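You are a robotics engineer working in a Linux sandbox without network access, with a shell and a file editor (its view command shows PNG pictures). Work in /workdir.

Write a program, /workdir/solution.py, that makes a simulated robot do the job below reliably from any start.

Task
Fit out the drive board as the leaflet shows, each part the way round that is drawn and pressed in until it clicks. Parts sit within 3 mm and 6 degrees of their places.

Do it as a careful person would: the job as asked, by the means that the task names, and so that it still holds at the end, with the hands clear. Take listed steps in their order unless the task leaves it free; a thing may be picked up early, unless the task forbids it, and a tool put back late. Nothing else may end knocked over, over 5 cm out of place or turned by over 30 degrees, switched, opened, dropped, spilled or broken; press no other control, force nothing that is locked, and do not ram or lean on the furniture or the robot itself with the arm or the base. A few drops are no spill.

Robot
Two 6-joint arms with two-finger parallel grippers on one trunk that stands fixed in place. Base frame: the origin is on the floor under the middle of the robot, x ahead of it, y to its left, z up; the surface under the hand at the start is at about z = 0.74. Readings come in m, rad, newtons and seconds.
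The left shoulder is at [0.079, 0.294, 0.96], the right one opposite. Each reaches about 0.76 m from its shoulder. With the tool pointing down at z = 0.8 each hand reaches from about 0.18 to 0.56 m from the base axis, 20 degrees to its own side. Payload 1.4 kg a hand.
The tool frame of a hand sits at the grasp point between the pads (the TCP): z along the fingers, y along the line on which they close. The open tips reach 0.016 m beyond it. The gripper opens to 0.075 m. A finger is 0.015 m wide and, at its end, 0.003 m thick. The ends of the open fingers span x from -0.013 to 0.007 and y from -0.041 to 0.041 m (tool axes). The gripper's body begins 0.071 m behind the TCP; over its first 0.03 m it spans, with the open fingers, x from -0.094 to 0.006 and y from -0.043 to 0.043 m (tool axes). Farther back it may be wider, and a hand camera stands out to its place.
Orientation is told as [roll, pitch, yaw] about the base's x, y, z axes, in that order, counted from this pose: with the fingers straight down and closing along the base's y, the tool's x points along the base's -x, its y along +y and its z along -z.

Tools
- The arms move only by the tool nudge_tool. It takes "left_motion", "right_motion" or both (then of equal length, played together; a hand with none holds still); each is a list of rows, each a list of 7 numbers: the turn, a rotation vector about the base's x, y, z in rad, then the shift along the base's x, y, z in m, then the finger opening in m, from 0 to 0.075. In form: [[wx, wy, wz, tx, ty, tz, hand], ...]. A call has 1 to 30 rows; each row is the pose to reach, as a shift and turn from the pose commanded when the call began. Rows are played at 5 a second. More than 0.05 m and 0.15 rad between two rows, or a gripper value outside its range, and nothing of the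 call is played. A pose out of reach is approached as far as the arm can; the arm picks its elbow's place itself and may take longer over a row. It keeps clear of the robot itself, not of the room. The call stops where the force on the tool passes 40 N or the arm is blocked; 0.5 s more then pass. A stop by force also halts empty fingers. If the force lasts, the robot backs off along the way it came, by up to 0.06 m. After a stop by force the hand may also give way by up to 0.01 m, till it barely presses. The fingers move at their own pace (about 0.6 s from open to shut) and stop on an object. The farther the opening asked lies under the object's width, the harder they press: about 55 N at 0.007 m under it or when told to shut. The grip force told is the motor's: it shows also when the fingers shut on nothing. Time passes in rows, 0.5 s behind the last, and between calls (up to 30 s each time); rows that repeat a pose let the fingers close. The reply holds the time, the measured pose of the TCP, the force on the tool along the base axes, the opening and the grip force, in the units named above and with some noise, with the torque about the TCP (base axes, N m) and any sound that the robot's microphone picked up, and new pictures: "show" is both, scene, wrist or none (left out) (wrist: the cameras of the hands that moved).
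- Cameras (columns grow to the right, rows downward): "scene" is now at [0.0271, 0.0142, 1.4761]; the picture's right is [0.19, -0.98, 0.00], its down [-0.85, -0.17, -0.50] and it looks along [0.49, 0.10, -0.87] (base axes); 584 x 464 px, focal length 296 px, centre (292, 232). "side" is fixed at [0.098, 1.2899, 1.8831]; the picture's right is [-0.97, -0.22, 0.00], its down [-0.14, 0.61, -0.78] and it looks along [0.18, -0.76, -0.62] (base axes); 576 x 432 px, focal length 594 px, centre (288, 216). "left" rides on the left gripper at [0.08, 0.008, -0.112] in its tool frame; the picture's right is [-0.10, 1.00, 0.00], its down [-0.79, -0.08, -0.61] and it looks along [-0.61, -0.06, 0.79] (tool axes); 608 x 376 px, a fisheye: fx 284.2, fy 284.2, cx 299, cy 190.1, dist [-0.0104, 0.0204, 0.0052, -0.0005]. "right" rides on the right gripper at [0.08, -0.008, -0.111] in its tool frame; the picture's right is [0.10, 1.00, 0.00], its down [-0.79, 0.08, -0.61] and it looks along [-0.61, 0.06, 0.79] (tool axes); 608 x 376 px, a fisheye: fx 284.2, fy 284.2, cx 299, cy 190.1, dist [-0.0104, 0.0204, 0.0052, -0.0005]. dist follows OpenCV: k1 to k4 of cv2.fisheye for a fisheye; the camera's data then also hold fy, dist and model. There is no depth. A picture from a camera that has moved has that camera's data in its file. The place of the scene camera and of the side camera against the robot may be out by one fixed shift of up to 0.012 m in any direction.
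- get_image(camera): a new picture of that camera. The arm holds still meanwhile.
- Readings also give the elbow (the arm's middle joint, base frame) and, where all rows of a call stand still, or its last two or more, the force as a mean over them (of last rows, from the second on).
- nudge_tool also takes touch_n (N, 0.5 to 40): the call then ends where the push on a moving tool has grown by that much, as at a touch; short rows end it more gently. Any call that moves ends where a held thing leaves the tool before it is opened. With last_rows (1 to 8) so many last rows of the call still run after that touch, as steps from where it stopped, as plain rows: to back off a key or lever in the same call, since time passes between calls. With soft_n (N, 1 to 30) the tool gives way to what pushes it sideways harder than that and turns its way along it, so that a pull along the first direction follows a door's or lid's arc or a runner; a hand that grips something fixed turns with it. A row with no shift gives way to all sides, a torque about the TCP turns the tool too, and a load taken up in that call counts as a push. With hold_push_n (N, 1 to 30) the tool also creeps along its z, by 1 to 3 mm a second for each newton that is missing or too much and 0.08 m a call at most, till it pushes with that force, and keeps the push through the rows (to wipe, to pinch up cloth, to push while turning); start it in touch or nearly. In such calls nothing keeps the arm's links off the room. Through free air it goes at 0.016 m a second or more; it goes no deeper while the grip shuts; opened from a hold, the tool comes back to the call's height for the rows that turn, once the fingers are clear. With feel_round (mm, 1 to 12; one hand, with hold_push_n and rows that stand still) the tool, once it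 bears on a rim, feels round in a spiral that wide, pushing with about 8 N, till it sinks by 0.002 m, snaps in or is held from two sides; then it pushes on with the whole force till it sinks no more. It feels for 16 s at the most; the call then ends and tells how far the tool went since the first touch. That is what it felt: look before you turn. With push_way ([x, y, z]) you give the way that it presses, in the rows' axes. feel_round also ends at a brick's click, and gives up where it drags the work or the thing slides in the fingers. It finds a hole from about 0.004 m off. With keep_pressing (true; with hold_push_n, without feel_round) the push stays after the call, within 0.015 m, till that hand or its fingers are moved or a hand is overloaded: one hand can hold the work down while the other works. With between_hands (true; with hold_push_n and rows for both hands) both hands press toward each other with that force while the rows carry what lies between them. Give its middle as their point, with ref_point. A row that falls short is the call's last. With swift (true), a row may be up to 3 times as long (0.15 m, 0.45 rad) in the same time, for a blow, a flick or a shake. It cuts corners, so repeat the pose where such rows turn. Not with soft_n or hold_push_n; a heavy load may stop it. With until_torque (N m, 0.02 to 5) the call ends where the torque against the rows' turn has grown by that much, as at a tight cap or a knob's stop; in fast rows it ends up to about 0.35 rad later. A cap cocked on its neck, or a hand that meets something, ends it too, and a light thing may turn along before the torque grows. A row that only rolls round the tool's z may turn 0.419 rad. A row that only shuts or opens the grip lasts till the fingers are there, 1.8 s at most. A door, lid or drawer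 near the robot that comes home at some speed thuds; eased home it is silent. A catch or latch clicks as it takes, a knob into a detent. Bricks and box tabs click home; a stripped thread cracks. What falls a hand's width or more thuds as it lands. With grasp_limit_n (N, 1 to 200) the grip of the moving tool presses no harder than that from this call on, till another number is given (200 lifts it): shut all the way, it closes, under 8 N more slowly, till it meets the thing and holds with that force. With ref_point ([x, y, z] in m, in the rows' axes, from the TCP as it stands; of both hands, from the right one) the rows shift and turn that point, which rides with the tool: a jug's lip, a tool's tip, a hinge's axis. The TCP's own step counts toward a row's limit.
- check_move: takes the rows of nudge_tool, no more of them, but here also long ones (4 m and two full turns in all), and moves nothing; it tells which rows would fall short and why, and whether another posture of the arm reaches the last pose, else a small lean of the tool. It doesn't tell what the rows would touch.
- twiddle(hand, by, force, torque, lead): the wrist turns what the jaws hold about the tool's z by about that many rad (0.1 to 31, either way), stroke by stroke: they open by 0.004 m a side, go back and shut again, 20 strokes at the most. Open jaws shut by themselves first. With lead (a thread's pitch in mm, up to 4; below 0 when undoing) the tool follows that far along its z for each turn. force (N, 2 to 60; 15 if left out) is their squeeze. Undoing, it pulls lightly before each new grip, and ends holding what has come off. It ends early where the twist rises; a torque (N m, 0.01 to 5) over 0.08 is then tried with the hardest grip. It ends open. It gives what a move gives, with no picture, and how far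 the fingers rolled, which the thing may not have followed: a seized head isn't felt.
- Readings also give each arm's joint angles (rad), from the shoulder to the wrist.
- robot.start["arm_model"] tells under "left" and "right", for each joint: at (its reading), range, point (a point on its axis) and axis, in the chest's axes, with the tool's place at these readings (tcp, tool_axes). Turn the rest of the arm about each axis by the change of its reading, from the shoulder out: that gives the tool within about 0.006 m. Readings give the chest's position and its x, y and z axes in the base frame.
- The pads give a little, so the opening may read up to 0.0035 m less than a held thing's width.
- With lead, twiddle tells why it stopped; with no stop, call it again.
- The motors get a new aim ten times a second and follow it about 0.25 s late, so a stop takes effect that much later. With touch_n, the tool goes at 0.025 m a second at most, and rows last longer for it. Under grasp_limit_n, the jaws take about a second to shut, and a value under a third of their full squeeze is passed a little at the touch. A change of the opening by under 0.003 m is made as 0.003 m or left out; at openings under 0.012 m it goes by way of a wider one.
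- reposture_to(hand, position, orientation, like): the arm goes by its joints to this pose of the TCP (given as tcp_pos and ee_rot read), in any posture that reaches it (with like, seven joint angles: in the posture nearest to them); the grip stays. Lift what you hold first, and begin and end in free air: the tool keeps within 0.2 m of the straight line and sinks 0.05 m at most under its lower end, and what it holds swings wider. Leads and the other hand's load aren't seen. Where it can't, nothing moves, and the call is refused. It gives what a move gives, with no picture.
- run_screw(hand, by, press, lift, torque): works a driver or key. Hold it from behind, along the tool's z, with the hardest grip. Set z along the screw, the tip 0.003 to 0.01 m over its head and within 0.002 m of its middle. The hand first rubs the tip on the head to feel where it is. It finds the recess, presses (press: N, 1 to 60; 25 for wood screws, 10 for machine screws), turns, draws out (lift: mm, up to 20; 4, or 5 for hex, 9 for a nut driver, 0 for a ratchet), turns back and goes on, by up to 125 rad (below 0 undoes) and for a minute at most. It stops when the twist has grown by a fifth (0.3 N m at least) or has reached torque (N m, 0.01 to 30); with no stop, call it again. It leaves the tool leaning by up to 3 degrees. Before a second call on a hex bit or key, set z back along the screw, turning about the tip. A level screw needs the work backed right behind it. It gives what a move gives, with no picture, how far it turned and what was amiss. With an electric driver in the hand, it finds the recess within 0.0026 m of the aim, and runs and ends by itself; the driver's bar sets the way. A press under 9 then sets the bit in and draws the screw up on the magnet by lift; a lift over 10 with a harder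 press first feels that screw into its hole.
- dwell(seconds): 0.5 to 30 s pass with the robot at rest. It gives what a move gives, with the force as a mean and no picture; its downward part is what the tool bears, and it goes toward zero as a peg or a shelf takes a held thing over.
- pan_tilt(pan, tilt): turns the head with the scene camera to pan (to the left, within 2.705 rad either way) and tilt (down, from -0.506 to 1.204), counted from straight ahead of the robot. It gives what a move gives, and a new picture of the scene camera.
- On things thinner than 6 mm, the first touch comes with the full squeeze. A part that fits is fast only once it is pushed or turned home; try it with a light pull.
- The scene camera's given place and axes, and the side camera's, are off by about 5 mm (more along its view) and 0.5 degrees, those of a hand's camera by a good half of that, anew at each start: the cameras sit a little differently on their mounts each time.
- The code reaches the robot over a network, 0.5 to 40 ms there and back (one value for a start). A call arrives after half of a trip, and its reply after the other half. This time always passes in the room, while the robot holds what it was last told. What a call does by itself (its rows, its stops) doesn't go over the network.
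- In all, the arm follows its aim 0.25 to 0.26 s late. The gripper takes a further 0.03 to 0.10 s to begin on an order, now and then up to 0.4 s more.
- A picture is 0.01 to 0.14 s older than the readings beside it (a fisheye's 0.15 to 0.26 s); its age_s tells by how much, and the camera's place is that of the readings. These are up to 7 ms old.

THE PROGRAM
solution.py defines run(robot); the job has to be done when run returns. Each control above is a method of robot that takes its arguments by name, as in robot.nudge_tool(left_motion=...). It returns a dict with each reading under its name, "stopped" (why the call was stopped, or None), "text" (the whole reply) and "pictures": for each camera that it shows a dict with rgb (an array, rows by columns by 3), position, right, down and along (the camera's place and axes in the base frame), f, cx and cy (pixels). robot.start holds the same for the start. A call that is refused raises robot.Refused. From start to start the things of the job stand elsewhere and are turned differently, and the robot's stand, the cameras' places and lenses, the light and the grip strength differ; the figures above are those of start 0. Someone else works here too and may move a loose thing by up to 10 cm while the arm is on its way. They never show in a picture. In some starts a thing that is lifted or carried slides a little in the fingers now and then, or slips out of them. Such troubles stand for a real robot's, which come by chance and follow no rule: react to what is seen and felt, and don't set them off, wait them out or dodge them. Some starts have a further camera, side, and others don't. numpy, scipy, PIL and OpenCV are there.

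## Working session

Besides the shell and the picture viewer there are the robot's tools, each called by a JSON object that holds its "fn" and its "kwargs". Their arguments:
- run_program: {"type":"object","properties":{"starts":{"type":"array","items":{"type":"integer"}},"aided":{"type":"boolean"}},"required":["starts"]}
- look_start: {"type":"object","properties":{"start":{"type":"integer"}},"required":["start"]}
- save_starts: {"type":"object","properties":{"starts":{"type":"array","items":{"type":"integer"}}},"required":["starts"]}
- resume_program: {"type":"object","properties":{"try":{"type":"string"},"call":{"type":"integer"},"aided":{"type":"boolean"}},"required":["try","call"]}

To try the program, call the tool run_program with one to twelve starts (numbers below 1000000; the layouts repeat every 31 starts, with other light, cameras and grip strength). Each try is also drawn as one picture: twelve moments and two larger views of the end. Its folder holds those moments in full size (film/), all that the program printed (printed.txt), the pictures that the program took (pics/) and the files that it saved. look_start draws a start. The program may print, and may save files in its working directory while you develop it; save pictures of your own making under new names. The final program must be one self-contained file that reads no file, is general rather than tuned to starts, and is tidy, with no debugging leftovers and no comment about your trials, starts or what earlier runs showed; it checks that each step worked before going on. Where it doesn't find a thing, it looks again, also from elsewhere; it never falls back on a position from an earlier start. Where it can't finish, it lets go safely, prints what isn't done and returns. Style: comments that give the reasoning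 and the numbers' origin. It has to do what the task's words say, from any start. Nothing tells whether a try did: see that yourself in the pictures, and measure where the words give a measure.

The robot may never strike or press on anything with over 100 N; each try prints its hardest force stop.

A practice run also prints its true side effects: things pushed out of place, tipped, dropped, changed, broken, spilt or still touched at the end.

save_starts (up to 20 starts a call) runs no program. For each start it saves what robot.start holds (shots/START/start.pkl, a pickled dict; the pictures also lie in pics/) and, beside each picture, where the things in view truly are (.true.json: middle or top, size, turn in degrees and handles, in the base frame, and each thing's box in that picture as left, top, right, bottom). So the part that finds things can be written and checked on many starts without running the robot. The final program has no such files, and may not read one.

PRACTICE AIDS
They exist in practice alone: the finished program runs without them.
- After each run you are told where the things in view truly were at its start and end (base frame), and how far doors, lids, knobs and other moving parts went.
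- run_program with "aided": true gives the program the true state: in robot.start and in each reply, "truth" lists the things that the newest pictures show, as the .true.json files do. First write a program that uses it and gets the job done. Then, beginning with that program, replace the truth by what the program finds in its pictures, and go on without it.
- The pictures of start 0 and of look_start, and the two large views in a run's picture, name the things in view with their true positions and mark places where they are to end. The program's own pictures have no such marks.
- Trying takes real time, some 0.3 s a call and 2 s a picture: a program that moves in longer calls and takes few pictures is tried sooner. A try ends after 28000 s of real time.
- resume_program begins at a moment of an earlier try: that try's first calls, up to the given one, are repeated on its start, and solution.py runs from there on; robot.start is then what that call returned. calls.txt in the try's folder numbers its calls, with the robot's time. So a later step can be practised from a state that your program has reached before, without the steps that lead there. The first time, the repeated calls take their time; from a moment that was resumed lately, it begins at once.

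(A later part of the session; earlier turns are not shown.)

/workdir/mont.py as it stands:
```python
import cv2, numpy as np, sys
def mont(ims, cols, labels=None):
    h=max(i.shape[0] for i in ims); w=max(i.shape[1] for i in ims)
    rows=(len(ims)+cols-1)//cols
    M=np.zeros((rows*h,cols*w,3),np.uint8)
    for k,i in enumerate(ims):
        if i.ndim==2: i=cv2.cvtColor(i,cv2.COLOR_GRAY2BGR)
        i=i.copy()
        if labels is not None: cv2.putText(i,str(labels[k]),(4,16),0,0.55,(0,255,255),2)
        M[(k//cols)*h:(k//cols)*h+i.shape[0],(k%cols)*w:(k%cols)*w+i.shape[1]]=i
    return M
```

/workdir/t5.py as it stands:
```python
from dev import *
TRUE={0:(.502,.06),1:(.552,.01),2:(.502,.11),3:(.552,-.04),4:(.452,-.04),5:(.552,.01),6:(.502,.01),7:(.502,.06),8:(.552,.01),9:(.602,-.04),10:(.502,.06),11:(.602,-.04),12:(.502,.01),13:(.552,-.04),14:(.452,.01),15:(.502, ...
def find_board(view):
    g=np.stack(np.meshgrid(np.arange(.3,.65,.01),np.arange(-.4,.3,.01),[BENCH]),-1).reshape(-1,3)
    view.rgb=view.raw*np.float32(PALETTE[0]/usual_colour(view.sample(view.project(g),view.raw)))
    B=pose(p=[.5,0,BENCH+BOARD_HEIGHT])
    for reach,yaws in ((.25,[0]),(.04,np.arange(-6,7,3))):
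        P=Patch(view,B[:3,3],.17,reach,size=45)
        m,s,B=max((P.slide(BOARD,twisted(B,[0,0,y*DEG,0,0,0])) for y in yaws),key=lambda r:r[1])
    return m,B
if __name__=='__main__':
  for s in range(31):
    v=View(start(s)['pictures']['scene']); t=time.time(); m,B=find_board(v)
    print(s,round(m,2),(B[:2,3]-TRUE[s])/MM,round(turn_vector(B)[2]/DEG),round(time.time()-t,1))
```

```bash
cd /workdir && cat src/i_job.py src/j_run.py
```

```text
# ---------------------------------------------------------------- the job

# Where parts may be set down: between the board and the bench's front edge, in the board's frame.
STAGE = np.array([(-0.215, -0.3, 0), (0, -0.3, 0), (0, 0.27, 0), (-0.215, 0.27, 0)])
# Looks of the left hand, mirrored for the right one: the point in the board's frame, then the arguments of from_side.
FIRST_LOOKS = [((-0.16, 0.22), 20, 25, 0.3), ((0.07, 0.17), -15, 25, 0.3), ((-0.13, 0.03), 0, 25, 0.3), ((-0.02, 0.06), -85, 35, 0.27)]
FURTHER_LOOKS = [((0.13, 0.05), -70, 30, 0.24), ((0.1, 0.24), 0, 20, 0.24), ((-0.17, 0.08), -60, 20, 0.24),
                 ((-0.08, 0.27), -30, 20, 0.24), ((0, 0.05), 0, 10, 0.24), ((-0.1, 0.2), -110, 30, 0.24)]
STROKE_FORCE = 6  # N


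class Job:
    def __init__(self, robot):
        self.robot, self.bench = robot, Bench()
        self.arms = [Arm(robot, name) for name in SIDES]
        self.arms[0].other, self.arms[1].other = self.arms[::-1]
        self.dislikes = {}  # for each kind, what its holds cost extra after they failed, by arm and hold
        self.tried = None  # the kind, arm and hold that are being tried

    # ------------------------------------------------------------ looking

    def park(self, arm):
        if gap(arm.T, parking(arm.side))[0] > 0.04:
            travel(arm, parking(arm.side), self.bench.relief())

    def face(self, arm, point, wish):
        """Turn a hand's camera on a patch of the bench."""
        patch = point + 0.025 * np.array([(x, y, 0.2) for x in (-1, 0, 1) for y in (-1, 0, 1)])
        relief = self.bench.relief()
        travel(arm, viewpoint(arm, patch, wish, relief, self.bench.scene(), [arm.other.T]), relief, WIDEST)

    def on_bench(self, arm, x, y):
        return carry(self.bench.board, (x, arm.side * y, -BOARD_HEIGHT))

    def survey(self):
        """Find the board with the head's camera, and all else with the hands' cameras, which learn their errors on it."""
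        bench = self.bench
        for arm in self.arms:
            self.park(arm)
        overview = View(self.robot.pan_tilt(pan=0.0, tilt=1.0)["pictures"]["scene"])
        bench.find_board(overview)
        bench.find_leaflets(overview)
        for arm in self.arms:
            views = []
            for place, heading, slope, distance in FIRST_LOOKS:
                self.face(arm, self.on_bench(arm, *place), from_side(arm.side * heading, slope, distance))
                views.append(arm.picture())
                bench.balance(views[-1])
            self.park(arm)
            arm.fit_mount(views)
            for k in (2, 3, 1, 0):
                arm.local = np.zeros(6)
                arm.place(views[k])
                bench.balance(views[k])
                if not arm.errors.sights:
                    bench.aim_at_board(views[k])
                bench.locate_camera(arm, views[k], reaches=(10, 6, 3, 2))
                gain = bench.balance(views[k])
                arm.gain = gain if arm.gain is None else arm.gain
            arm.local = np.zeros(6)
            bench.views += views
        bench.review()

    def look(self, arm):
        """A picture from a hand. The board in it tells where the hand truly is."""
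        view, other = arm.picture(), arm.other
        view.hand += [(shape, inverse(view.T) @ T) for shape, T in whole_hand(other.T, other.opening)]
        bare = list(view.hand)
        view.hand += [(a.load.kind.shape, inverse(view.T) @ a.load_pose) for a in self.arms if a.load]
        self.bench.balance(view)
        view.placed = self.bench.locate_camera(arm, view, reaches=(8, 4, 2)) is not None
        view.hand = bare
        return view

    def seek(self, kinds):
        """Look round the places of things that have moved, then all over the bench, till those kinds are complete."""
        bench, looks = self.bench, []
        for thing in [t for t in bench.things if not t.sure]:
            arm = min(self.arms, key=lambda a: np.linalg.norm(shoulder(a.side) - thing.middle))
            looks += [(arm, np.r_[thing.middle[:2], BENCH], arm.side * heading, 20, 0.26) for heading in (0, -70)]
        first = len(looks)
        for group in (FURTHER_LOOKS[:1], FURTHER_LOOKS[1:]):
            looks += [(arm, self.on_bench(arm, *place), arm.side * heading, *more) for arm in self.arms for place, heading, *more in group]
        for count, (arm, point, *side) in enumerate(looks, 1):
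            self.park(arm.other)
            self.face(arm, point, from_side(*side))
            bench.views.append(self.look(arm))
            if count >= first:
                bench.review()
                if not any(map(bench.lacks, kinds)):
                    return
        raise Trouble("not in sight: " + ", ".join(kind.name for kind in kinds if bench.lacks(kind)))

    def refit(self, arm, thing):
        """Fit a thing that is at rest in a new picture. Without the board in view, it gives the hand's height."""
        view, others = self.look(arm), self.bench.scene(thing)
        prior = stiffness((0.6, 0.6, 5), (4, 4, 0.8 if view.placed else 3))
        fit = fit_part([view], thing.kind, thing.T, prior, others, (8, 4, 2))
        score = agreement([view], thing.kind, fit.T, others)
        self.bench.views = [view]
        if score < CONVINCING:
            thing.sure = False
            raise Trouble(f"the {thing.kind.name} isn't where it was")
        rise = 0 if view.placed else (carry(fit.T, thing.kind.middle) - thing.middle)[2]
        arm.local[5] -= rise
        thing.T = fit.T
        thing.check_way_round([view], others)
        thing.T = shifted(thing.T, -rise * EZ)
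        return score

    def find_load(self, arm, watched=False):
        """Check how a part sits in the jaws, where it can only slide, and turn about the line on which they close.

        The hand's own camera lies in that plane and judges depth poorly, so alone it is only believed about a slip.
        """
        views = [self.look(a) for a in (arm, arm.other)[:1 + watched]]
        if arm.has_lost_load:
            raise Trouble(f"the {arm.load.kind.name} has slipped out of the {arm.name} hand")
        kind, others, tool = arm.load.kind, self.bench.scene(), arm.T
        prior = stiffness((0.7, 4, 0.7), (2.5, 0.4, 2.5), tool)

        def fitted(start):
            T = fit_part(views, kind, start, prior, others, (6, 3, 2)).T
            return agreement(views, kind, T, others), T

        score, T = fitted(arm.load_pose)
        if score < SLIP_SUSPECTED:
            starts = sorted(tool @ SLIPS @ inverse(arm.hold), key=lambda S: -agreement(views, kind, S, others))
            score, T = max([(score + SLIP_MARGIN, T)] + [fitted(S) for S in starts[:4]], key=lambda pair: pair[0])
        if watched or score > agreement(views, kind, arm.load_pose, others) + 2 * SLIP_MARGIN:
            arm.hold = inverse(T) @ tool
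        return score

    # ------------------------------------------------------------ handling

    def take(self, thing, pick, aside):
        """Come down on a part with two looks on the way, grasp it and lift it."""
        arm, hold, relief = pick.arm, pick.hold, self.bench.relief(thing)
        plays = [play for play in (0.014, 0.01) if relief.room(carry(thing.T @ hold, hand_points(pick.span + play)[0]), 3) > MM]
        self.tried = thing.kind, arm, pick.number
        self.park(arm.other)
        travel(arm, shifted(thing.T @ hold, HOVER * EZ), self.bench.relief(), pick.span + max(plays, default=0.007))
        for height, step in ((0.012, 0.015), (0, 0.008)):
            planned = thing.T
            self.refit(arm, thing)
            distance, angle = gap(planned @ hold, thing.T @ hold)
            if distance > 0.008 or angle > 10 * DEG:
                raise Trouble(f"the {thing.kind.name} lies otherwise than it seemed")
            arm.go(shifted(thing.T @ hold, height * EZ), step, within=0.01 if height else 0.001)
        self.grasp(arm, thing, thing.T, pick.number, pick.span)
        self.bench.take(thing)
        if aside or pick.span != holds_of(thing.kind).width[pick.number]:
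            arm.meant = None
        arm.go(shifted(arm.T, 0.036 * EZ), step=0.01)
        self.find_load(arm)

    def grasp(self, arm, thing, T, number, span):
        """Shut the jaws on a part at pose T. They centre it and mostly turn it square; the pads give by up to 3.5 mm."""
        holds, opened = holds_of(thing.kind), arm.jaws
        hold, width = holds.T[number], holds.width[number]
        arm.wait(3, jaws=0)
        if not width - 4 * MM < arm.opening < span + 1.5 * MM:
            arm.wait(3, jaws=max(opened, arm.opening + 0.006))
            thing.sure = False
            raise Trouble(f"the {arm.name} hand didn't get the {thing.kind.name} as meant")
        H, square = inverse(T) @ arm.T, arm.opening < width + 1.5 * MM
        if square:
            H = turned(H, np.cross(H[:3, 1], hold[:3, 1]), thing.kind.middle)
        arm.load, arm.width, arm.meant = thing, width if square else round(arm.opening + MM, 3), number
        arm.hold = shifted(H, H[:3, 1] * ((hold - H)[:3, 3] @ H[:3, 1]))

    def let_go(self, arm, T):
        thing, arm.load = arm.load, None
        thing.T = T
        self.bench.things.append(thing)
        arm.wait(3, jaws=arm.opening + 0.008)
        arm.go(shifted(arm.T, HOVER * EZ), step=0.012)
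        return thing

    def set_down(self, arm, T):
        self.park(arm.other)
        travel(arm, shifted(T, 0.02 * EZ) @ arm.hold, self.bench.relief())
        self.find_load(arm)
        arm.go(T @ arm.hold, step=0.008, within=0.001)
        self.refit(arm, self.let_go(arm, settled(arm.load.kind, arm.load_pose)))

    def hand_over(self, giver, number, meeting):
        """The other hand comes up along its fingers, guided by its own camera, and shuts before this one opens."""
        taker, thing, relief = giver.other, giver.load, self.bench.relief()
        hold, width = holds_of(thing.kind).T[number], holds_of(thing.kind).width[number]
        self.tried = thing.kind, taker, number
        self.park(taker)
        travel(giver, meeting @ giver.hold, relief)
        planned = giver.hold
        self.find_load(giver)
        if giver.hold is not planned:
            raise Trouble(f"the {thing.kind.name} has slid in the {giver.name} hand")
        travel(taker, giver.load_pose @ hold @ STANDOFF, relief, width + PASSING_PLAY)
        try:
            for back, within in ((0.028, 0.01), (0, 0.001), (0, 0.001)):
                view = self.look(taker)
                prior = stiffness(1.2, 2 if view.placed else 4)
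                seen = fit_part([view], thing.kind, giver.load_pose, prior, self.bench.scene(), (10, 6, 3, 2)).T
                target = seen @ hold @ pose(p=-back * EZ)
                if gap(taker.T, target)[0] > 1.2 * MM:
                    taker.go(target, step=0.012, within=within)
            self.grasp(taker, thing, seen, number, width)
            giver.load, thing.sure = None, True
            giver.wait(3, jaws=giver.width + PASSING_PLAY)
        finally:
            empty = taker if giver.load else giver
            empty.back_off(-0.07 * empty.T[:3, 2])
        self.park(giver)
        self.find_load(taker)

    def post_watcher(self, arm, T):
        """Set the idle hand where its camera sees the held part at pose T across the other camera's line of sight."""
        tool, points = T @ arm.hold, carry(T, surface_points(arm.load.kind.shape.solids, 9))
        sight = unit((tool @ arm.mount)[:3, 3] - points.mean(0))

        def wish(offsets):
            ways = unit(offsets)
            return np.linalg.norm(offsets, axis=1) / 0.08 + 4 * (ways @ sight) ** 2 + 3 * np.abs(ways[:, 2] - 0.55)

        relief, scene = self.bench.relief(), self.bench.scene() + whole_hand(tool, arm.opening)
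        rivals = [tool, shifted(tool, HOVER * EZ)]
        try:
            travel(arm.other, viewpoint(arm.other, points, wish, relief, scene, rivals), relief, WIDEST)
        except Trouble:
            return False
        return True

    def line_up(self, arm, goal, watched):
        """Bring the held part to a pose from above, in steps, with a look after each."""
        for count, height in enumerate((0.006, 0, 0, 0, 0)):
            arm.go(shifted(goal, height * EZ) @ arm.hold, step=0.01, within=0.003 if height else 0.0006)
            self.find_load(arm, watched and count < 2)
            miss = twist_between(arm.load_pose, goal)
            if not height and np.linalg.norm(miss[3:5]) < 0.6 * MM and np.linalg.norm(miss[:3]) < 1.5 * DEG:
                break

    def plug(self, arm, seat, goal):
        """Line the part up over its socket, press it in till it clicks, and check that it stays there."""
        kind, mouth = arm.load.kind, shifted(goal, EZ * seat.depth)
        self.tried = kind, arm, arm.meant
        self.park(arm.other)
        travel(arm, shifted(mouth, 0.025 * EZ) @ arm.hold, self.bench.relief())
        watched = self.post_watcher(arm, mouth)
        self.find_load(arm, watched)
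        for _ in range(3):
            self.line_up(arm, shifted(mouth, 2.5 * MM * EZ), watched)
            arm.clicked = False
            arm.play(between(arm.aim, shifted(arm.aim, EZ * (goal[2, 3] + 5 * MM - arm.load_pose[2, 3])), 0.004))
            arm.press(goal @ arm.hold, inverse(arm.hold)[:3, 3])
            self.find_load(arm, watched)
            if arm.clicked:
                thing = self.let_go(arm, goal)
                thing.seat = seat
                self.refit(arm, thing)
                return
            arm.back_off(EZ * (seat.depth + 0.008), 0.008)
            self.find_load(arm, watched)
        raise Trouble(f"the {kind.name} didn't click in")

    def slide(self, thing, arm, axes, way):
        """Rest the shut finger tips on a part and draw it along."""
        tip, before = lowest_tips(axes[None])[0], thing.middle
        self.park(arm.other)
        travel(arm, pose(axes, way[0] + 0.035 * EZ - axes @ tip), self.bench.relief(), 0)
        self.refit(arm, thing)
        tools = poses(axes, way + thing.middle - before - axes @ tip)
        arm.go(shifted(tools[0], 5 * MM * EZ), step=0.012, within=0.001)
        aims = [arm.bearing(arm.reading_for(shifted(T, -2 * MM * EZ)), tip, STROKE_FORCE) for T in tools]
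        thing.T, thing.sure = shifted(thing.T, way[-1] - way[0]), False
        arm.play(between(arm.aim, aims[0], 0.004) + aims[:1])
        arm.play(aims[1:] + aims[-1:])
        arm.back_off(0.035 * EZ)
        self.bench.views = []

    # ------------------------------------------------------------ deciding

    def plan(self, thing, relief=None):
        """The plan for a part and the first free seat of its kind."""
        bench, kind = self.bench, thing.kind
        seat = next(seat for seat in SEATS if seat.kind is kind and not bench.is_filled(seat))
        relief = relief or bench.relief(thing)
        dislike = self.dislikes.setdefault(kind, np.zeros((2, len(holds_of(kind).T))))
        return Plan(self.arms, seat, bench.board, relief, relief.free_spots(carry(bench.board, STAGE), 4), dislike)

    def carry_on(self, arm):
        """Plug the held part in, pass it to the other hand or set it down, whichever is the cheapest way on."""
        plan, cost, goal, takers = self.plan(arm.load), np.inf, None, []
        if arm.meant is not None:
            cost, goal = plan.seat_pose(arm)
            takers = plan.takers(arm) if cost > PASSING + 0.5 else []
        stage_cost, stage = plan.stage_pose(arm) if min([cost] + [c for c, _ in takers]) > REGRASP + 2 else (np.inf, None)
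        for taker_cost, number in takers:
            if taker_cost < min(cost, stage_cost):
                meeting = meeting_pose(arm, plan.holds.T[number], plan.relief)
                if meeting is not None:
                    return self.hand_over(arm, number, meeting)
        if min(cost, stage_cost) == np.inf:
            raise Trouble(f"there is no place for the {arm.load.kind.name}")
        if cost <= stage_cost:
            return self.plug(arm, plan.seat, goal)
        return self.set_down(arm, stage)

    def fetch(self, things, aside):
        """Take the handiest of some parts. If none can be taken, clear a neighbour away or slide one nearer."""
        bench = self.bench
        pick, thing = min(((self.plan(t).pick(t.T, aside), t) for t in things), key=lambda pair: pair[0].cost)
        if pick.cost < np.inf:
            return self.take(thing, pick, aside)
        near = [t for t in bench.loose() if t is not thing and t.kind is not CARD and np.linalg.norm(t.middle - thing.middle) < 0.13]
        near.sort(key=lambda t: np.linalg.norm(t.middle - thing.middle))
        for other in near:
            if self.plan(thing, bench.relief(thing, other)).pick(thing.T, aside).cost < np.inf:
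                pick = self.plan(other).pick(other.T, True)
                if pick.cost < np.inf:
                    return self.take(other, pick, True)
        for other in [t for t in things if t.kind is not CARD] + near:
            arm, axes, way = plan_stroke(self.arms, other, bench.relief(other))
            if arm is not None:
                return self.slide(other, arm, axes, way)
        raise Trouble(f"the {thing.kind.name} is out of reach")

    def will_be_awkward(self, thing):
        """Whether a part beyond the board's middle is much harder to take once the earlier steps are done."""
        bench, place = self.bench, [seat.kind for seat in SEATS].index(thing.kind)
        if place == 0 or carry(inverse(bench.board), thing.middle)[0] < 0:
            return False
        gone = [t for t in bench.loose() if t.kind in [seat.kind for seat in SEATS[:place]]]
        later = bench.relief(thing, *gone, seated=SEATS[:place])
        cost = self.plan(thing, later).pick(thing.T, False).cost
        return cost == np.inf or cost > self.plan(thing).pick(thing.T, False).cost + REGRASP

    def tidy(self):
        """The move that is due before any new part is taken. Tells whether there was one."""
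        holder = next((arm for arm in self.arms if arm.load), None)
        unsure = [t.kind for t in self.bench.things if not t.sure]
        if holder:
            self.carry_on(holder)
        elif unsure:
            self.seek(unsure)
        return bool(holder or unsure)

    def complete_survey(self):
        missing = [kind for kind in WANTED if kind.grips and self.bench.lacks(kind)]
        if missing:
            self.seek(missing)
        return True

    def gather(self):
        """Bring forward what the card and the drivers would shut off behind the board."""
        if self.tidy():
            return False
        awkward = [t for t in self.bench.loose() if self.will_be_awkward(t)]
        if awkward:
            self.fetch(awkward, True)
        return not awkward

    def fill(self, seat):
        if self.tidy():
            return False
        if self.bench.is_filled(seat):
            return True
        things = [t for t in self.bench.loose() if t.kind is seat.kind]
        if things:
            self.fetch(things, False)
        else:
            self.seek([seat.kind])
        return False

    def recover(self):
        """After a trouble: note a part that has fallen, and think less of holds like the one that was tried."""
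        for arm in self.arms:
            if arm.load:
                arm.wait(2)
                if arm.has_lost_load:
                    thing, arm.load = arm.load, None
                    thing.T, thing.sure = settled(thing.kind, arm.T @ inverse(arm.hold)), False
                    self.bench.things.append(thing)
                    self.bench.views, self.tried = [], None
        if self.tried:
            (kind, arm, number), self.tried = self.tried, None
            axes = holds_of(kind).T[:, :3, :3]
            self.dislikes[kind][self.arms.index(arm)] += 0.6 * ((axes * axes[number]).sum((1, 2)) > 1 + 2 * np.cos(20 * DEG))

    def persist(self, task, patience):
        """Make a task's moves till it says that it is done, through so many troubles. Tells whether it is."""
        for _ in range(40):
            try:
                self.tried = None
                if task():
                    return True
            except (Trouble, self.robot.Refused) as trouble:
                print("Trying again:", trouble)
                self.recover()
                patience -= 1
                if patience == 0:
                    break
        return False

    def withdraw(self):
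        """Set down whatever is still held and take both hands away."""
        holder = next((arm for arm in self.arms if arm.load), None)
        if holder:
            holder.meant = None
            self.carry_on(holder)
            return False
        self.arms.reverse()
        for arm in self.arms:
            self.park(arm)
        return True

    def work(self):
        self.survey()
        self.persist(self.complete_survey, 1)
        self.persist(self.gather, 4)
        for step in STEPS:
            if not all([self.persist(functools.partial(self.fill, seat), 10) for seat in step]):
                break


def run(robot):
    job = Job(robot)
    try:
        job.work()
    except (Trouble, robot.Refused) as trouble:
        print("Giving up:", trouble)
    job.persist(job.withdraw, 4)
    undone = [f"{seat.kind.name} ({seat.name})" for seat in SEATS if not job.bench.is_filled(seat)]
    print("Not done: " + ", ".join(undone) if undone else "All parts are in and have clicked.")
```

```bash
cd /workdir && cat rec.py dbg.py ex7.py ex8.py && cat dev.py
```

```text
import pickle,time
LOG=[]
def note(*a):
    LOG.append(('note',a))
class Recorder:
    def __init__(s,r): s.r=r; s.Refused=r.Refused; s.start=r.start; LOG.append(('start',{},r.start))
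    def __getattr__(s,n):
        f=getattr(s.r,n)
        def g(**k):
            d=f(**k); LOG.append((n,k,d)); return d
        return g
def dump(): pickle.dump(LOG,open('log.pkl','wb'))
import traceback
U=np.array([DEG]*3+[MM]*3)
np.set_printoptions(precision=1,suppress=True,linewidth=220)
VERB=[0]
def say(level,*a):
    if level<=VERB[0]: print(*a)
    note('say',' '.join(map(str,a)),level)
def desc(t): return f"lean {np.arccos(np.clip(-t[2,2],-1,1))/DEG:.0f} az {np.arctan2(t[1,2],t[0,2])/DEG:.0f} close {np.round(t[:3,1],1)} at {np.round(t[:3,3]*1000)}"
def wrap(cls,name):
    def deco(f):
        old=getattr(cls,name); setattr(cls,name,lambda *a,**k:f(old,*a,**k))
    return deco
def now(s): return f"t{s.arms[0].reply['time_s']:.0f}"
def logview(s,arm,view,tag=''):
    note('look',tag,arm.name,view.T,arm.mount,view.rgb.mean((0,1))/view.raw.mean((0,1)),arm.load and (arm.load.kind.name,arm.load_pose),s.bench.board,[(t.kind.name,t.T) for t in s.bench.things],arm.other.T,arm.other.load and (arm.other.load.kind.name,arm.other.load_pose),view.at)
@wrap(Arm,'picture')
def _(old,arm):
    v=old(arm); v.at=len(LOG)-1; v.arm=arm
    while LOG[v.at][0]=='note': v.at-=1
    return v
@wrap(Job,'survey')
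def _(old,s):
    rv=Bench.review
    def first(b):
        for v in b.views: logview(s,v.arm,v,'survey')
        Bench.review=rv
        if not globals().get('NO_REVIEW'): rv(b)
    Bench.review=first; old(s)
@wrap(Bench,'search')
def _(old,b,kind,hints):
    r=old(b,kind,hints); n=b.lacks(kind); say(2,'  search',kind.name,n,[round(float(a),2) for a,*_ in r],[np.round(carry(T,kind.middle)*1000) for a,T,_ in r[:n]]); return r
@wrap(Job,'look')
def _(old,s,arm):
    T0=arm.T; view=old(s,arm); logview(s,arm,view)
    say(3,f"  {now(s)} look {arm.name[0]} cam {twist_between(T0,arm.T)/U if view.placed else None}"); return view
@wrap(Job,'find_load')
def _(old,s,arm,watched=False):
    H0=arm.hold; r=old(s,arm,watched); note('held',arm.name,watched,arm.load.kind.name,arm.T,H0,arm.hold,r)
    say(2 if arm.hold is not H0 else 3,f"  {now(s)} held{'2' if watched else '1'} {twist_between(arm.T@inverse(H0),arm.load_pose)/U} {r:.2f} w{arm.opening*1000:.1f}"); return r
@wrap(Job,'refit')
def _(old,s,arm,thing):
    T=thing.T; sc=old(s,arm,thing); say(2,f'  {now(s)} refit {twist_between(T,thing.T)/U} {sc:.2f} local {arm.local/U}'); note('part',thing.kind.name,thing.T); return sc
@wrap(Job,'grasp')
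def _(old,s,arm,thing,T,number,span):
    try: old(s,arm,thing,T,number,span)
    finally: say(1,f"{now(s)} grasp {arm.name} {desc(arm.T)} w {span*1000:.1f}/{arm.opening*1000:.1f}")
@wrap(Job,'take')
def _(old,s,thing,pick,aside): say(1,f"{now(s)} take {thing.kind.name} {pick.arm.name} cost {pick.cost:.1f} {'aside' if aside else ''} at {np.round(thing.middle*1000)}"); old(s,thing,pick,aside)
@wrap(Job,'set_down')
def _(old,s,arm,T): say(1,f"{now(s)} stage {desc(T@arm.hold)}"); old(s,arm,T)
@wrap(Job,'hand_over')
def _(old,s,arm,*a): say(1,f"{now(s)} pass"); old(s,arm,*a)
@wrap(Job,'slide')
def _(old,s,thing,arm,axes,way): say(0,f"{now(s)} slide {thing.kind.name} {arm.name} {desc(pose(axes,way[0]))} by {np.round((way[-1]-way[0])*1000)}"); old(s,thing,arm,axes,way)
@wrap(Job,'seek')
def _(old,s,kinds): say(0,f"{now(s)} seek {[k.name for k in kinds]}"); old(s,kinds)
@wrap(Job,'post_watcher')
def _(old,s,arm,T):
    r=old(s,arm,T); say(1 if r else 0,f"  watcher {r} eye {np.round(((arm.other.T@arm.other.mount)-T)[:3,3]*1000)} {desc(arm.other.T)}"); return r
@wrap(Job,'plug')
def _(old,s,arm,seat,goal):
    s.goal=goal; say(1,f"{now(s)} plug {seat.name} {arm.name} {desc(goal@arm.hold)}"); old(s,arm,seat,goal)
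@wrap(Job,'line_up')
def _(old,s,arm,goal,*a):
    n=len(LOG); r=old(s,arm,goal,*a); say(1,f"  lined {twist_between(goal,arm.load_pose)/U} looks {sum(e[0]=='note' and e[1][0]=='look' for e in LOG[n:])}"); return r
@wrap(Job,'let_go')
def _(old,s,arm,T):
    say(2,f"  let go at {twist_between(T,arm.load_pose)/U}")
    return old(s,arm,T)
@wrap(Job,'recover')
def _(old,s):
    say(1,f"{now(s)} TROUBLE {traceback.format_exc()[-200:]}"); old(s)
@wrap(Arm,'press')
def _(old,arm,home,point):
    n=len(LOG); H=arm.reading_for(home); z0=twist_between(H,arm.reading)/U; old(arm,home,point); txt=f'  press {arm.clicked} from {z0}'
    for e in LOG[n:]:
        if e[0]=='nudge_tool':
            d=e[2]; T=pose(Rotation.from_euler("xyz",d[arm.name+"_ee_rot"]).as_matrix()@DOWN,d[arm.name+'_tcp_pos'])
            txt+=f"\n     {twist_between(H,T)/U} F{np.array(d[arm.name+'_wrist_force'])} {d.get('heard') or ''} {d['stopped'] or ''}"
    say(2,txt)
    if not arm.clicked: say(0,f"t{arm.reply['time_s']:.0f} no click {arm.load.kind.name}")
@wrap(Arm,'play')
def _(old,arm,*a,**k):
    old(arm,*a,**k); d=arm.reply
    if d['stopped'] or (d.get('heard') and 'snap' not in str(d['heard'])): say(0,f"  !! t{d['time_s']:.0f} {arm.name} stopped {d['stopped']} heard {d.get('heard')}")
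real_run=run
def run(robot):
    try: real_run(Recorder(robot))
    except Exception: print(traceback.format_exc()[-900:])
    finally: dump()
NO_REVIEW=True
def work(s):
    s.survey()
    for arm in s.arms:
        s.park(arm.other)
        for place,heading,*more in FURTHER_LOOKS:
            s.face(arm,s.on_bench(arm,*place),from_side(arm.side*heading,*more)); s.look(arm)
Job.work=work
VERB[0]=2
import os
os.environ['OMP_NUM_THREADS']=os.environ['OPENBLAS_NUM_THREADS']='1'
import glob,pickle,time,sys
for _f in sorted(glob.glob('/workdir/src/*.py')): exec(compile(open(_f).read(),_f,'exec'))
from mont import mont
from truths import truth
np.set_printoptions(precision=2,suppress=True,linewidth=200)
def load(n,name='log.pkl'): return pickle.load(open(glob.glob(f'/workdir/runs/{n:03d}_*/{name}')[0],'rb'))
def pic(d): return list(d['pictures'].values())[0]
def overlay(view,items,others=(),f=3,box=None,pad=14,gamma=.75):
    im=(255*(np.clip(view.rgb,0,255)/255)**gamma).astype(np.uint8)[...,::-1]
    Es=[Edges(view,s,T,others,2) for s,T in items]
    if box is None:
        uv=np.vstack([view.project(carry(T,s.corners)) for s,T in items]); box=(*(uv.min(0)-pad),*(uv.max(0)+pad))
    x0,y0,x1,y1=[int(v) for v in np.clip(box,0,[im.shape[1]-8,im.shape[0]-8,im.shape[1],im.shape[0]])]
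    x1=max(x1,x0+8); y1=max(y1,y0+8)
    if f>20: f=f/max(x1-x0,y1-y0)
    im=cv2.resize(np.ascontiguousarray(im[y0:y1,x0:x1]),None,fx=f,fy=f,interpolation=cv2.INTER_CUBIC)
    for E,(s,T) in zip(Es,items):
        if not len(E.uv): continue
        w=E.match(T,1.)[1]
        for u,a in zip(E.uv,w):
            q=((u-[x0,y0]+.5)*f-.5)
            cv2.circle(im,(int(q[0]*8),int(q[1]*8)),8,(255,255,0) if a>.3 else (255,0,255),-1,cv2.LINE_AA,3)
    return im
R0=np.diag([-1.,1,-1])
def tool(d,h): return pose(Rotation.from_euler('xyz',d[h+'_ee_rot']).as_matrix()@R0,d[h+'_tcp_pos'])
def start(s): return pickle.load(open(f'/workdir/shots/{s}/start.pkl','rb'))
MOUNT0={'left':pose(Rotation.from_matrix([[-0.0975, -0.7867, -0.6096], [0.9952, -0.077, -0.0599], [0.0002, -0.6125, 0.7905]]).as_matrix(),[.0801,.00785,-.1111]),'right':pose(Rotation.from_matrix([[0.0974, -0.7868, -0.6095], [0.9952, 0.0771, 0.0595], [0.0002, -0.6124, 0.7905]]).as_matrix(),[.0801,-.00785,-.1107])}
def mount_of(ds,h):
    vs=[View(d['pictures'][h],MOUNT0[h]) for d in ds]
    f=fit_edges(vs,both_fingers(.075),np.eye(4),stiffness(.05,3),(),(12,6,3))
    return inverse(f.T)@MOUNT0[h]
def hview(d,h,M,T=None):
    v=View(d['pictures'][h],T); v.hand=seen_hand(inverse(M),d[h+'_width']); return v
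def loads(n,s,name='log.pkl'): return pickle.load(open(f'/workdir/runs/{n:03d}_start{s}/{name}','rb'))
KINDS={k.name:k for k in (TRAY,HOLDER,CARD,RED,PURPLE,BLUE,GREEN,YELLOW,JUMPER,RELAY,STAND)}
U=np.array([DEG]*3+[MM]*3)
def looks(n,s):
    L=loads(n,s); out=[]
    for i,e in enumerate(L):
        if e[0]=='note' and e[1][0]=='look':
            _,tag,h,T,M,gain,held,B,*more=e[1]; d=L[more[3]][2] if len(more)>3 else next(x for x in L[i::-1] if x[0]!='note')[2]
            v=View(d['pictures'][h],T,gain); v.hand=seen_hand(inverse(M),d[h+'_width']); v.tag,v.h,v.held,v.B,v.d,v.M,v.i=tag,h,held,B,d,M,i; out.append(v)
            v.t=d['time_s']
            if more:
                v.things=[(KINDS[n],T) for n,T in more[0]]; v.scene=[(BOARD,B)]+[(k.shape,T) for k,T in v.things]; v.other,v.other_held=more[1:3]; v.hand+=[(sh,inverse(v.T)@P) for sh,P in whole_hand(v.other,d[('left' if h=='right' else 'right')+'_width'])]
    return out
def says(n,s,t0=0,t1=1e9,level=2):
    t=0
    for e in loads(n,s):
        if e[0]!='note': t=e[2].get('time_s',t)
        elif e[1][0]=='say' and t0<=t<=t1 and (len(e[1])<3 or e[1][2]<=level): print(e[1][1][:700])
def trace(n,s,word,t0,t1,h,near):
    for e in loads(n,s):
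        if e[0]=='nudge_tool' and t0<=e[2]['time_s']<=t1:
            d=e[2]; ts=[t for t in d.get('truth',[]) if word in t['name']]
            t=min(ts,key=lambda t:np.linalg.norm(np.array(t['centre'])[:2]-near)) if ts else None
            print(round(d['time_s'],1),len(e[1].get(h+'_motion',[])),'P' if d['pictures'] else ' ',np.round(np.array(d[h+'_tcp_pos'])*1000,1),np.round(np.array(d[h+'_ee_rot'])/DEG,1),d[h+'_wrist_force'],d[h+'_width'],t and (t['centre'],t['yaw'],t['tilt']),d.get('heard') or '')
def true_of(v,kind,T,s):
    """True middle (in the program's frame) and tilt of the thing nearest to pose T."""
    from t5 import TRUE
    Bt=pose(p=(*TRUE[s%31],.768)); F=v.B@inverse(Bt); c=carry(T,kind.middle)
    ts=[t for t in v.d.get('truth',[]) if t['name'].split()[-1]==kind.name.split()[-1]]
    if not ts: return None
    t=min(ts,key=lambda t:np.linalg.norm(carry(F,t['centre'])-c))
    return carry(F,t['centre']),t['tilt'],t['yaw']
```

```bash
cd /workdir && cat fake.py && cat t22.py t23.py && ls runs runs/* | head -60
```

```text
"""A crude kinematic stand-in for the robot, to shake out program errors."""
from dev import *
from t5 import TRUE
class Refused(Exception): pass
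def inside(shape,T,pts,tol):
    p=carry(inverse(T),pts); out=np.zeros(len(p),bool)
    for s in shape.solids: out|=(p@s.planes[:,:3].T+s.planes[:,3]).max(1)<-tol
    return out
class FakeRobot:
    Refused=Refused
    def __init__(s,layout,seed=0,move=0,slip=0,drop=0):
        s.rng=np.random.default_rng(seed); s.start=start(layout); s.B=pose(p=(*TRUE[layout],.768)); s.time=0; s.move,s.slip,s.drop=move,slip,drop
        s.err={h:Errors(SIDES[h]) for h in SIDES}
        for e in s.err.values(): e.values=e.values+e.SPREAD*s.rng.normal(size=len(e.SPREAD))*.6
        s.read={h:tool(s.start,h) for h in SIDES}; s.cmd=dict(s.read); s.w={h:.075 for h in SIDES}; s.held={h:None for h in SIDES}
        s.mount={h:inverse(s.read[h])@View(s.start['pictures'][h]).told for h in SIDES}
        s.things=[]; fuses=[BLUE,GREEN,YELLOW]
        for t in truth(layout):
            n=t['name'].split()[-1]; c=np.array(t['centre'] if 'centre' in t else t['top'])
            k={'card':CARD,'relay':RELAY,'jumper':JUMPER,'tray':TRAY,'holder':HOLDER,'stand':STAND}.get(n) or (n=='fuse' and fuses.pop()) or (n=='driver' and (RED if t['size'][1]>.037 else PURPLE))
            if not k: continue
            rest=pose(p=EZ*.008) if k is CARD else max(k.rests,key=lambda r:r[0][2,2])[0] if k in(RED,PURPLE,TRAY,HOLDER,STAND) else max(k.rests,key=lambda r:abs(r[0][2,1]))[0]
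            yaw=t['yaw']+90 if rest[2,2]>.9 else t['yaw']+180-np.arctan2(rest[1,2],rest[0,2])/DEG
            s.things.append(Thing(k,pose(turn(EZ*yaw*DEG),(*c[:2],BENCH))@shifted(rest,-carry(rest,k.middle)*[1,1,0]))); s.things[-1].tilt=t['tilt']
        for k,n in WANTED.items():
            if sum(t.kind is k for t in s.things)<n: print('fake lacks',k.name)
        s.leaf=Shape([Solid([(x+190,y,z) for y in ys for x,z in((0,-28),(3,-28),(130,197),(133,197))],'white') for ys in((-130,200),(-520,-220))])
    def T(s,h): return s.err[h].true(s.read[h])
    def render(s,p,T):
        v=View(p,T); H,W=v.raw.shape[:2]; uv=np.stack(np.meshgrid(np.arange(W),np.arange(H)),-1).reshape(-1,2)
        sc=[(NEXT_TABLE,s.B),(BOARD,s.B),(s.leaf,s.B),(Shape([box((-300,900),2000,(-40,-28.5),'mat',False)]),s.B)]+[(t.kind.shape,t.T) for t in s.things]+[x for h in SIDES for x in seen_hand(s.T(h),s.w[h])]
        hits=cast(sc,T[:3,3],v.rays(uv)); im=np.where(hits[3][:,None]>=0,painted(hits[3],hits[4])[:,0],90)*v.shows(uv,-1)[:,None]
        im=cv2.GaussianBlur(im.reshape(H,W,3),(0,0),.7)*[.9,.85,.8]+s.rng.normal(0,1.5,(H,W,3))
        return np.uint8(im.clip(0,255))
    def reply(s,show=(),**k):
        d=dict(time_s=s.time,stopped=None,text='',pictures={}); d.update(k)
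        for h in SIDES:
            d[h+'_tcp_pos']=s.read[h][:3,3].tolist(); d[h+'_ee_rot']=Rotation.from_matrix(s.read[h][:3,:3]@DOWN).as_euler('xyz').tolist(); d[h+'_width']=s.w[h]; d[h+'_wrist_force']=[0,0,0]; d[h+'_grip_force']=55*bool(s.held[h])
        for h in show:
            C=s.read[h]@s.mount[h]; p=dict(s.start['pictures'][h],position=C[:3,3],right=C[:3,0],down=C[:3,1],along=C[:3,2])
            p['rgb']=s.render(p,s.T(h)@s.mount[h]); d['pictures'][h]=p
        return d
    def pan_tilt(s,pan,tilt):
        p=dict(s.start['pictures']['scene']); C=pose(turn(EZ*pan)@turn(EY*tilt)@np.array([[0,0,1],[-1,0,0],[0,-1,0.]]),(.03,0,1.476))
        p.update(position=C[:3,3],right=C[:3,0],down=C[:3,1],along=C[:3,2]); p['rgb']=s.render(p,shifted(C,[.004,-.005,.003])); d=s.reply(); d['pictures']['scene']=p; return d
    def settle(s,t,rest=None):
        rest=max(t.kind.rests,key=lambda r:r[0][2,:3]@t.T[2,:3])[0] if rest is None else rest
        R=turn(np.cross(t.T[:3,:3]@rest[2,:3],EZ))@t.T[:3,:3]; yaw=R@rest[:3,:3].T; m=t.middle
        z=BENCH+BOARD_HEIGHT*(np.abs(m[:2]-s.B[:2,3])<(.092,.125)).all()
        t.T=pose(turn(EZ*np.arctan2(yaw[1,0],yaw[0,0])),(*m[:2],z))@shifted(rest,-carry(rest,t.kind.middle)*[1,1,0])
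    def jaws(s,h,w):
        o='left' if h=='right' else 'right'
        if s.held[h]:
            t=s.held[h][0]
            if w>s.w[h]+.001:
                s.held[h]=None; s.w[h]=w
                if not t.seat and not s.held[o]:
                    if carry(t.T,t.kind.shape.corners)[:,2].min()>BENCH+.004: print('FAKE: let go from',carry(t.T,t.kind.shape.corners)[:,2].min())
                    s.settle(t)
            return
        if w<s.w[h]:
            T=s.T(h); g=np.array([(x,0,z) for x in(-.006,0,.006) for z in(0,.005,.01,.015)])
            for t in s.things:
                if np.linalg.norm(t.middle-T[:3,3])>.08: continue
                e=[]
                for sg in(1,-1):
                    e.append(min(cast([(t.kind.shape,t.T)],carry(T,p+EY*sg*s.w[h]/2),-sg*T[None,:3,1])[0][0] for p in g))
                if sum(e)<s.w[h]:
                    if not t.seat and not(s.held[o] and s.held[o][0] is t): t.T=shifted(t.T,T[:3,1]*(e[0]-e[1])/2)
                    s.w[h]=s.w[h]-sum(e)-.001; s.held[h]=[t,inverse(T)@t.T]; return
        s.w[h]=w
    def nudge_tool(s,left_motion=None,right_motion=None,show=None,**k):
        h='left' if left_motion else 'right'; rows=np.array(left_motion or right_motion); c0=s.cmd[h]; last=c0; heard=None; stopped=None
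        if not 1<=len(rows)<=30 or rows[:,6].min()<0 or rows[:,6].max()>.075: raise Refused('rows')
        for r in rows:
            T=twisted(c0,r[:6]); d,a=gap(last,T); last=T
            if d>.05 or a>.15: raise Refused(f'step {d} {a}')
        for r in rows:
            T=twisted(c0,r[:6]); s.time+=.2; q=joints_for(SIDES[h],T)
            if np.minimum(q-LOWEST-[0,0,.02,0,0,0],HIGHEST-q).min()<0: print('FAKE: out of reach',q); break
            before=s.T(h); s.cmd[h]=s.read[h]=T; s.jaws(h,r[6]); H=s.held[h]; moved=gap(before,s.T(h))[0]
            if H:
                t=H[0]
                if t.seat: s.read[h]=s.err[h].reading_for(t.T@inverse(H[1])); continue
                if moved>.02 and s.rng.random()<s.slip: H[1]=pose(turn(EY*s.rng.normal()*.1),(s.rng.normal()*.002,0,.003))@H[1]; print('FAKE: slip')
                t.T=s.T(h)@H[1]
                if moved>.02 and s.rng.random()<s.drop:
                    s.held[h]=None; s.w[h]=0; s.settle(t,t.kind.rests[s.rng.integers(len(t.kind.rests))][0]); stopped='held thing left the tool'; print('FAKE: drop',t.middle); break
                for seat in SEATS:
                    G=s.B@seat.T; off=t.T[:3,3]-G[:3,3]
                    if seat.kind is t.kind and np.abs(off[:2]).max()<.012 and off[2]<seat.depth and len(H)==2:
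                        G=min((G@pose(turn(EZ*a)) for a in(0,np.pi)[:1+t.kind.either_way]),key=lambda G:gap(G,t.T)[1])
                        ok=np.abs(off[:2]).max()<.0018 and gap(G,t.T)[1]<.07
                        if not ok: print('FAKE: missed',off*1000,gap(G,t.T)[1]/DEG)
                        H.append((seat,ok,G if ok else shifted(t.T,-EZ*off[2])))
                if len(H)==3:
                    seat,ok,G=H[2]; z=t.T[2,3]-G[2,3]
                    if z>seat.depth+.0005: H.pop()
                    else:
                        if ok and z<-.007: t.seat=seat; heard='snap'
                        t.T=shifted(G,EZ*(0 if t.seat else max(z,.005) if ok else seat.depth)); s.read[h]=s.err[h].reading_for(t.T@inverse(H[1]))
            tips,rest=hand_points(round(s.w[h],4)); P=carry(s.T(h),np.vstack([tips,rest]))
            if P[:,2].min()<BENCH-.001: print('FAKE: bench hit',P[:,2].min())
            if inside(BOARD,s.B,P,.001).any() or inside(s.leaf,s.B,P,0).any(): print('FAKE: board/leaflet hit',s.time)
            for t in s.things:
                if (not H or t is not H[0]) and np.linalg.norm(t.middle-s.T(h)[:3,3])<.2 and inside(t.kind.shape,t.T,P,.001).any():
                    way=(s.T(h)-before)[:3,3]
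                    if s.w[h]<.003 and not t.seat and abs(way[2])<.5*moved:
                        for _ in range(60):
                            if inside(t.kind.shape,t.T,P,0).any(): t.T=twisted(t.T,np.r_[0,0,s.rng.normal()*.02,unit(way*[1,1,0])*.001])
                    else: print('FAKE: hit',t.kind.name,round(s.time,1))
                if not H and not t.seat and t.kind.grips and t.kind is not CARD and .08<np.linalg.norm(t.middle-s.T(h)[:3,3])<.12 and not any(x and x[0] is t for x in s.held.values()) and s.rng.random()<s.move:
                    R=Relief([(BOARD,s.B),(s.leaf,s.B)]+[(u.kind.shape,u.T) for u in s.things if u is not t])
                    for _ in range(20):
                        N=twisted(t.T,np.r_[0,0,s.rng.uniform(-1,1),s.rng.uniform(-.07,.07,2),0]); m=carry(N,t.kind.middle)
                        if R.room(m[None],40)>0 and m[0]>s.B[0,3]-.23: t.T=N; print('FAKE: moved',t.kind.name); break
        s.time+=.5
        if stopped: s.cmd[h]=s.read[h]
        return s.reply([h] if show=='wrist' else (),heard=heard,stopped=stopped)
if __name__=='__main__':
    G={}; exec(compile(open('solution.py').read(),'solution.py','exec'),G)
    kw=dict(a.split('=') for a in sys.argv[2:]); rb=FakeRobot(int(sys.argv[1]),**{k:eval(v) for k,v in kw.items()}); os.chdir('/tmp'); t0=time.time()
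    G['run'](rb); print('FAKE seated',sum(t.seat is not None for t in rb.things),'time',rb.time,time.time()-t0)
from dev import *
from t5 import TRUE
def check(s,bench,kind,T,sym=False):
    c=carry(T,kind.middle)-bench.board[:3,3]+[*TRUE[s%31],.768]; Bi=inverse(bench.board); c=carry(Bi@T,kind.middle)+[*TRUE[s%31],.768]; T=Bi@T
    ts=[t for t in truth(s%31) if t['name'].split()[-1]==kind.name.split()[-1]]
    if not ts: return ''
    t=min(ts,key=lambda t:np.linalg.norm(t['centre']-c)); e=(c-t['centre'])/MM
    tilt=np.arccos(np.clip(T[2,2],-1,1))/DEG
    yaw=np.arctan2(T[1,0],T[0,0])/DEG; dy=(yaw-t['yaw']-90+(90 if kind.either_way else 180))%(180 if kind.either_way else 360)-(90 if kind.either_way else 180)
    if t['tilt']>45: dy=0
    if sym and kind is not CARD: dy=(dy+90)%180-90
    bad=np.abs(e).max()>(2.5 if kind.grips and kind is not CARD else 5) or abs(tilt-t['tilt'])>5 or abs(dy)>5
    return f"!{np.round(e)} y{dy:.0f} t{tilt:.0f}/{t['tilt']}" if bad else ''
def bench_of(n,s,count):
    vs=looks(n,s); b=Bench(); ov=View(pic(next(e for e in loads(n,s) if e[0]=='pan_tilt')[2])); b.find_board(ov); b.board=vs[0].B; b.find_leaflets(ov); b.views=vs[:count]; b.all=vs; b.ov=ov
    return b
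if __name__=='__main__':
  for s in map(int,sys.argv[3:]):
    b=bench_of(int(sys.argv[1]),s,int(sys.argv[2])); t0=time.time(); txt=[]
    old=b.search
    def srch(kind,hints):
        r=old(kind,hints); n=b.lacks(kind)
        txt.append(kind.name[:3]+' '+' '.join(f"{a*100:.0f}"+check(s,b,kind,T,True) for a,T,_ in r[:n])+' -'*(n-len(r[:n]))+(f" ({r[n][0]:.2f})" if len(r)>n and r[n][0]>.25 else '')); return r
    b.search=srch; b.review()
    print(s,f'{time.time()-t0:.0f}s',' | '.join(txt),'FACING',[f'{t.facing:.0f}'+check(s,b,t.kind,t.T) for t in b.things if t.facing],flush=True)
    pickle.dump([(t.kind.name,t.T) for t in b.things],open(f'v/det{s}.pkl','wb'))
from t22 import *
def show(n,s,count,name,near=None,idx=-1,size=250,nv=3):
    b=bench_of(n,s,count); det=[(KINDS[k],T) for k,T in pickle.load(open(f'v/det{s}.pkl','rb'))]
    k=KINDS[name]; mine=[T for kk,T in det if kk is k]
    b.things=[Thing(kk,T) for kk,T in det if kk is not k]
    p=carry(mine[idx],k.middle) if near is None else carry(b.board,np.array(near)-[*TRUE[s%31],.768])
    out=[]
    for v in b.best_views(k,p)[:nv]:
        uv=v.project(p); r=k.radius*1.3*284/np.linalg.norm(v.T[:3,3]-p)
        out.append(overlay(v,[(k.shape,T) for T in mine],b.scene(),size,(*(uv-r),*(uv+r))))
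    return out+[np.zeros((size,size,3),np.uint8)]*(nv-len(out))
if __name__=='__main__':
    ims=show(12,12,8,'processor card')+show(12,14,8,'processor card',(.533,-.221,.776))+show(12,16,8,'processor card',(.594,-.152,.776))+show(12,11,8,'processor card')
    ims+=show(12,12,8,'relay',(.412,-.164,.754))+show(12,14,8,'yellow fuse',(.405,.236,.749))+show(12,15,8,'fuse holder')+show(12,25,8,'red driver',idx=1)
    cv2.imwrite('v/a.png',mont(ims,6))
runs:
003_start5
004_start17
005_start17
006_start17
007_start17
008_start0
008_start11
008_start14
008_start2
008_start21
008_start9
009_start17
010_start17
010_start4
011_start14
011_start17
011_start20
011_start4
012_start11
012_start12
012_start14
012_start15
012_start16
012_start19
012_start2
012_start21
012_start25
012_start27
012_start5
012_start9

runs/003_start5:
pics

runs/004_start17:
calls.txt
film
film.png
log.pkl
pics
printed.txt
solution.py

runs/005_start17:
calls.txt
film
film.png
pics
printed.txt
solution.py

runs/006_start17:
calls.txt
film
film.png
log.pkl
pics
printed.txt
solution.py
```

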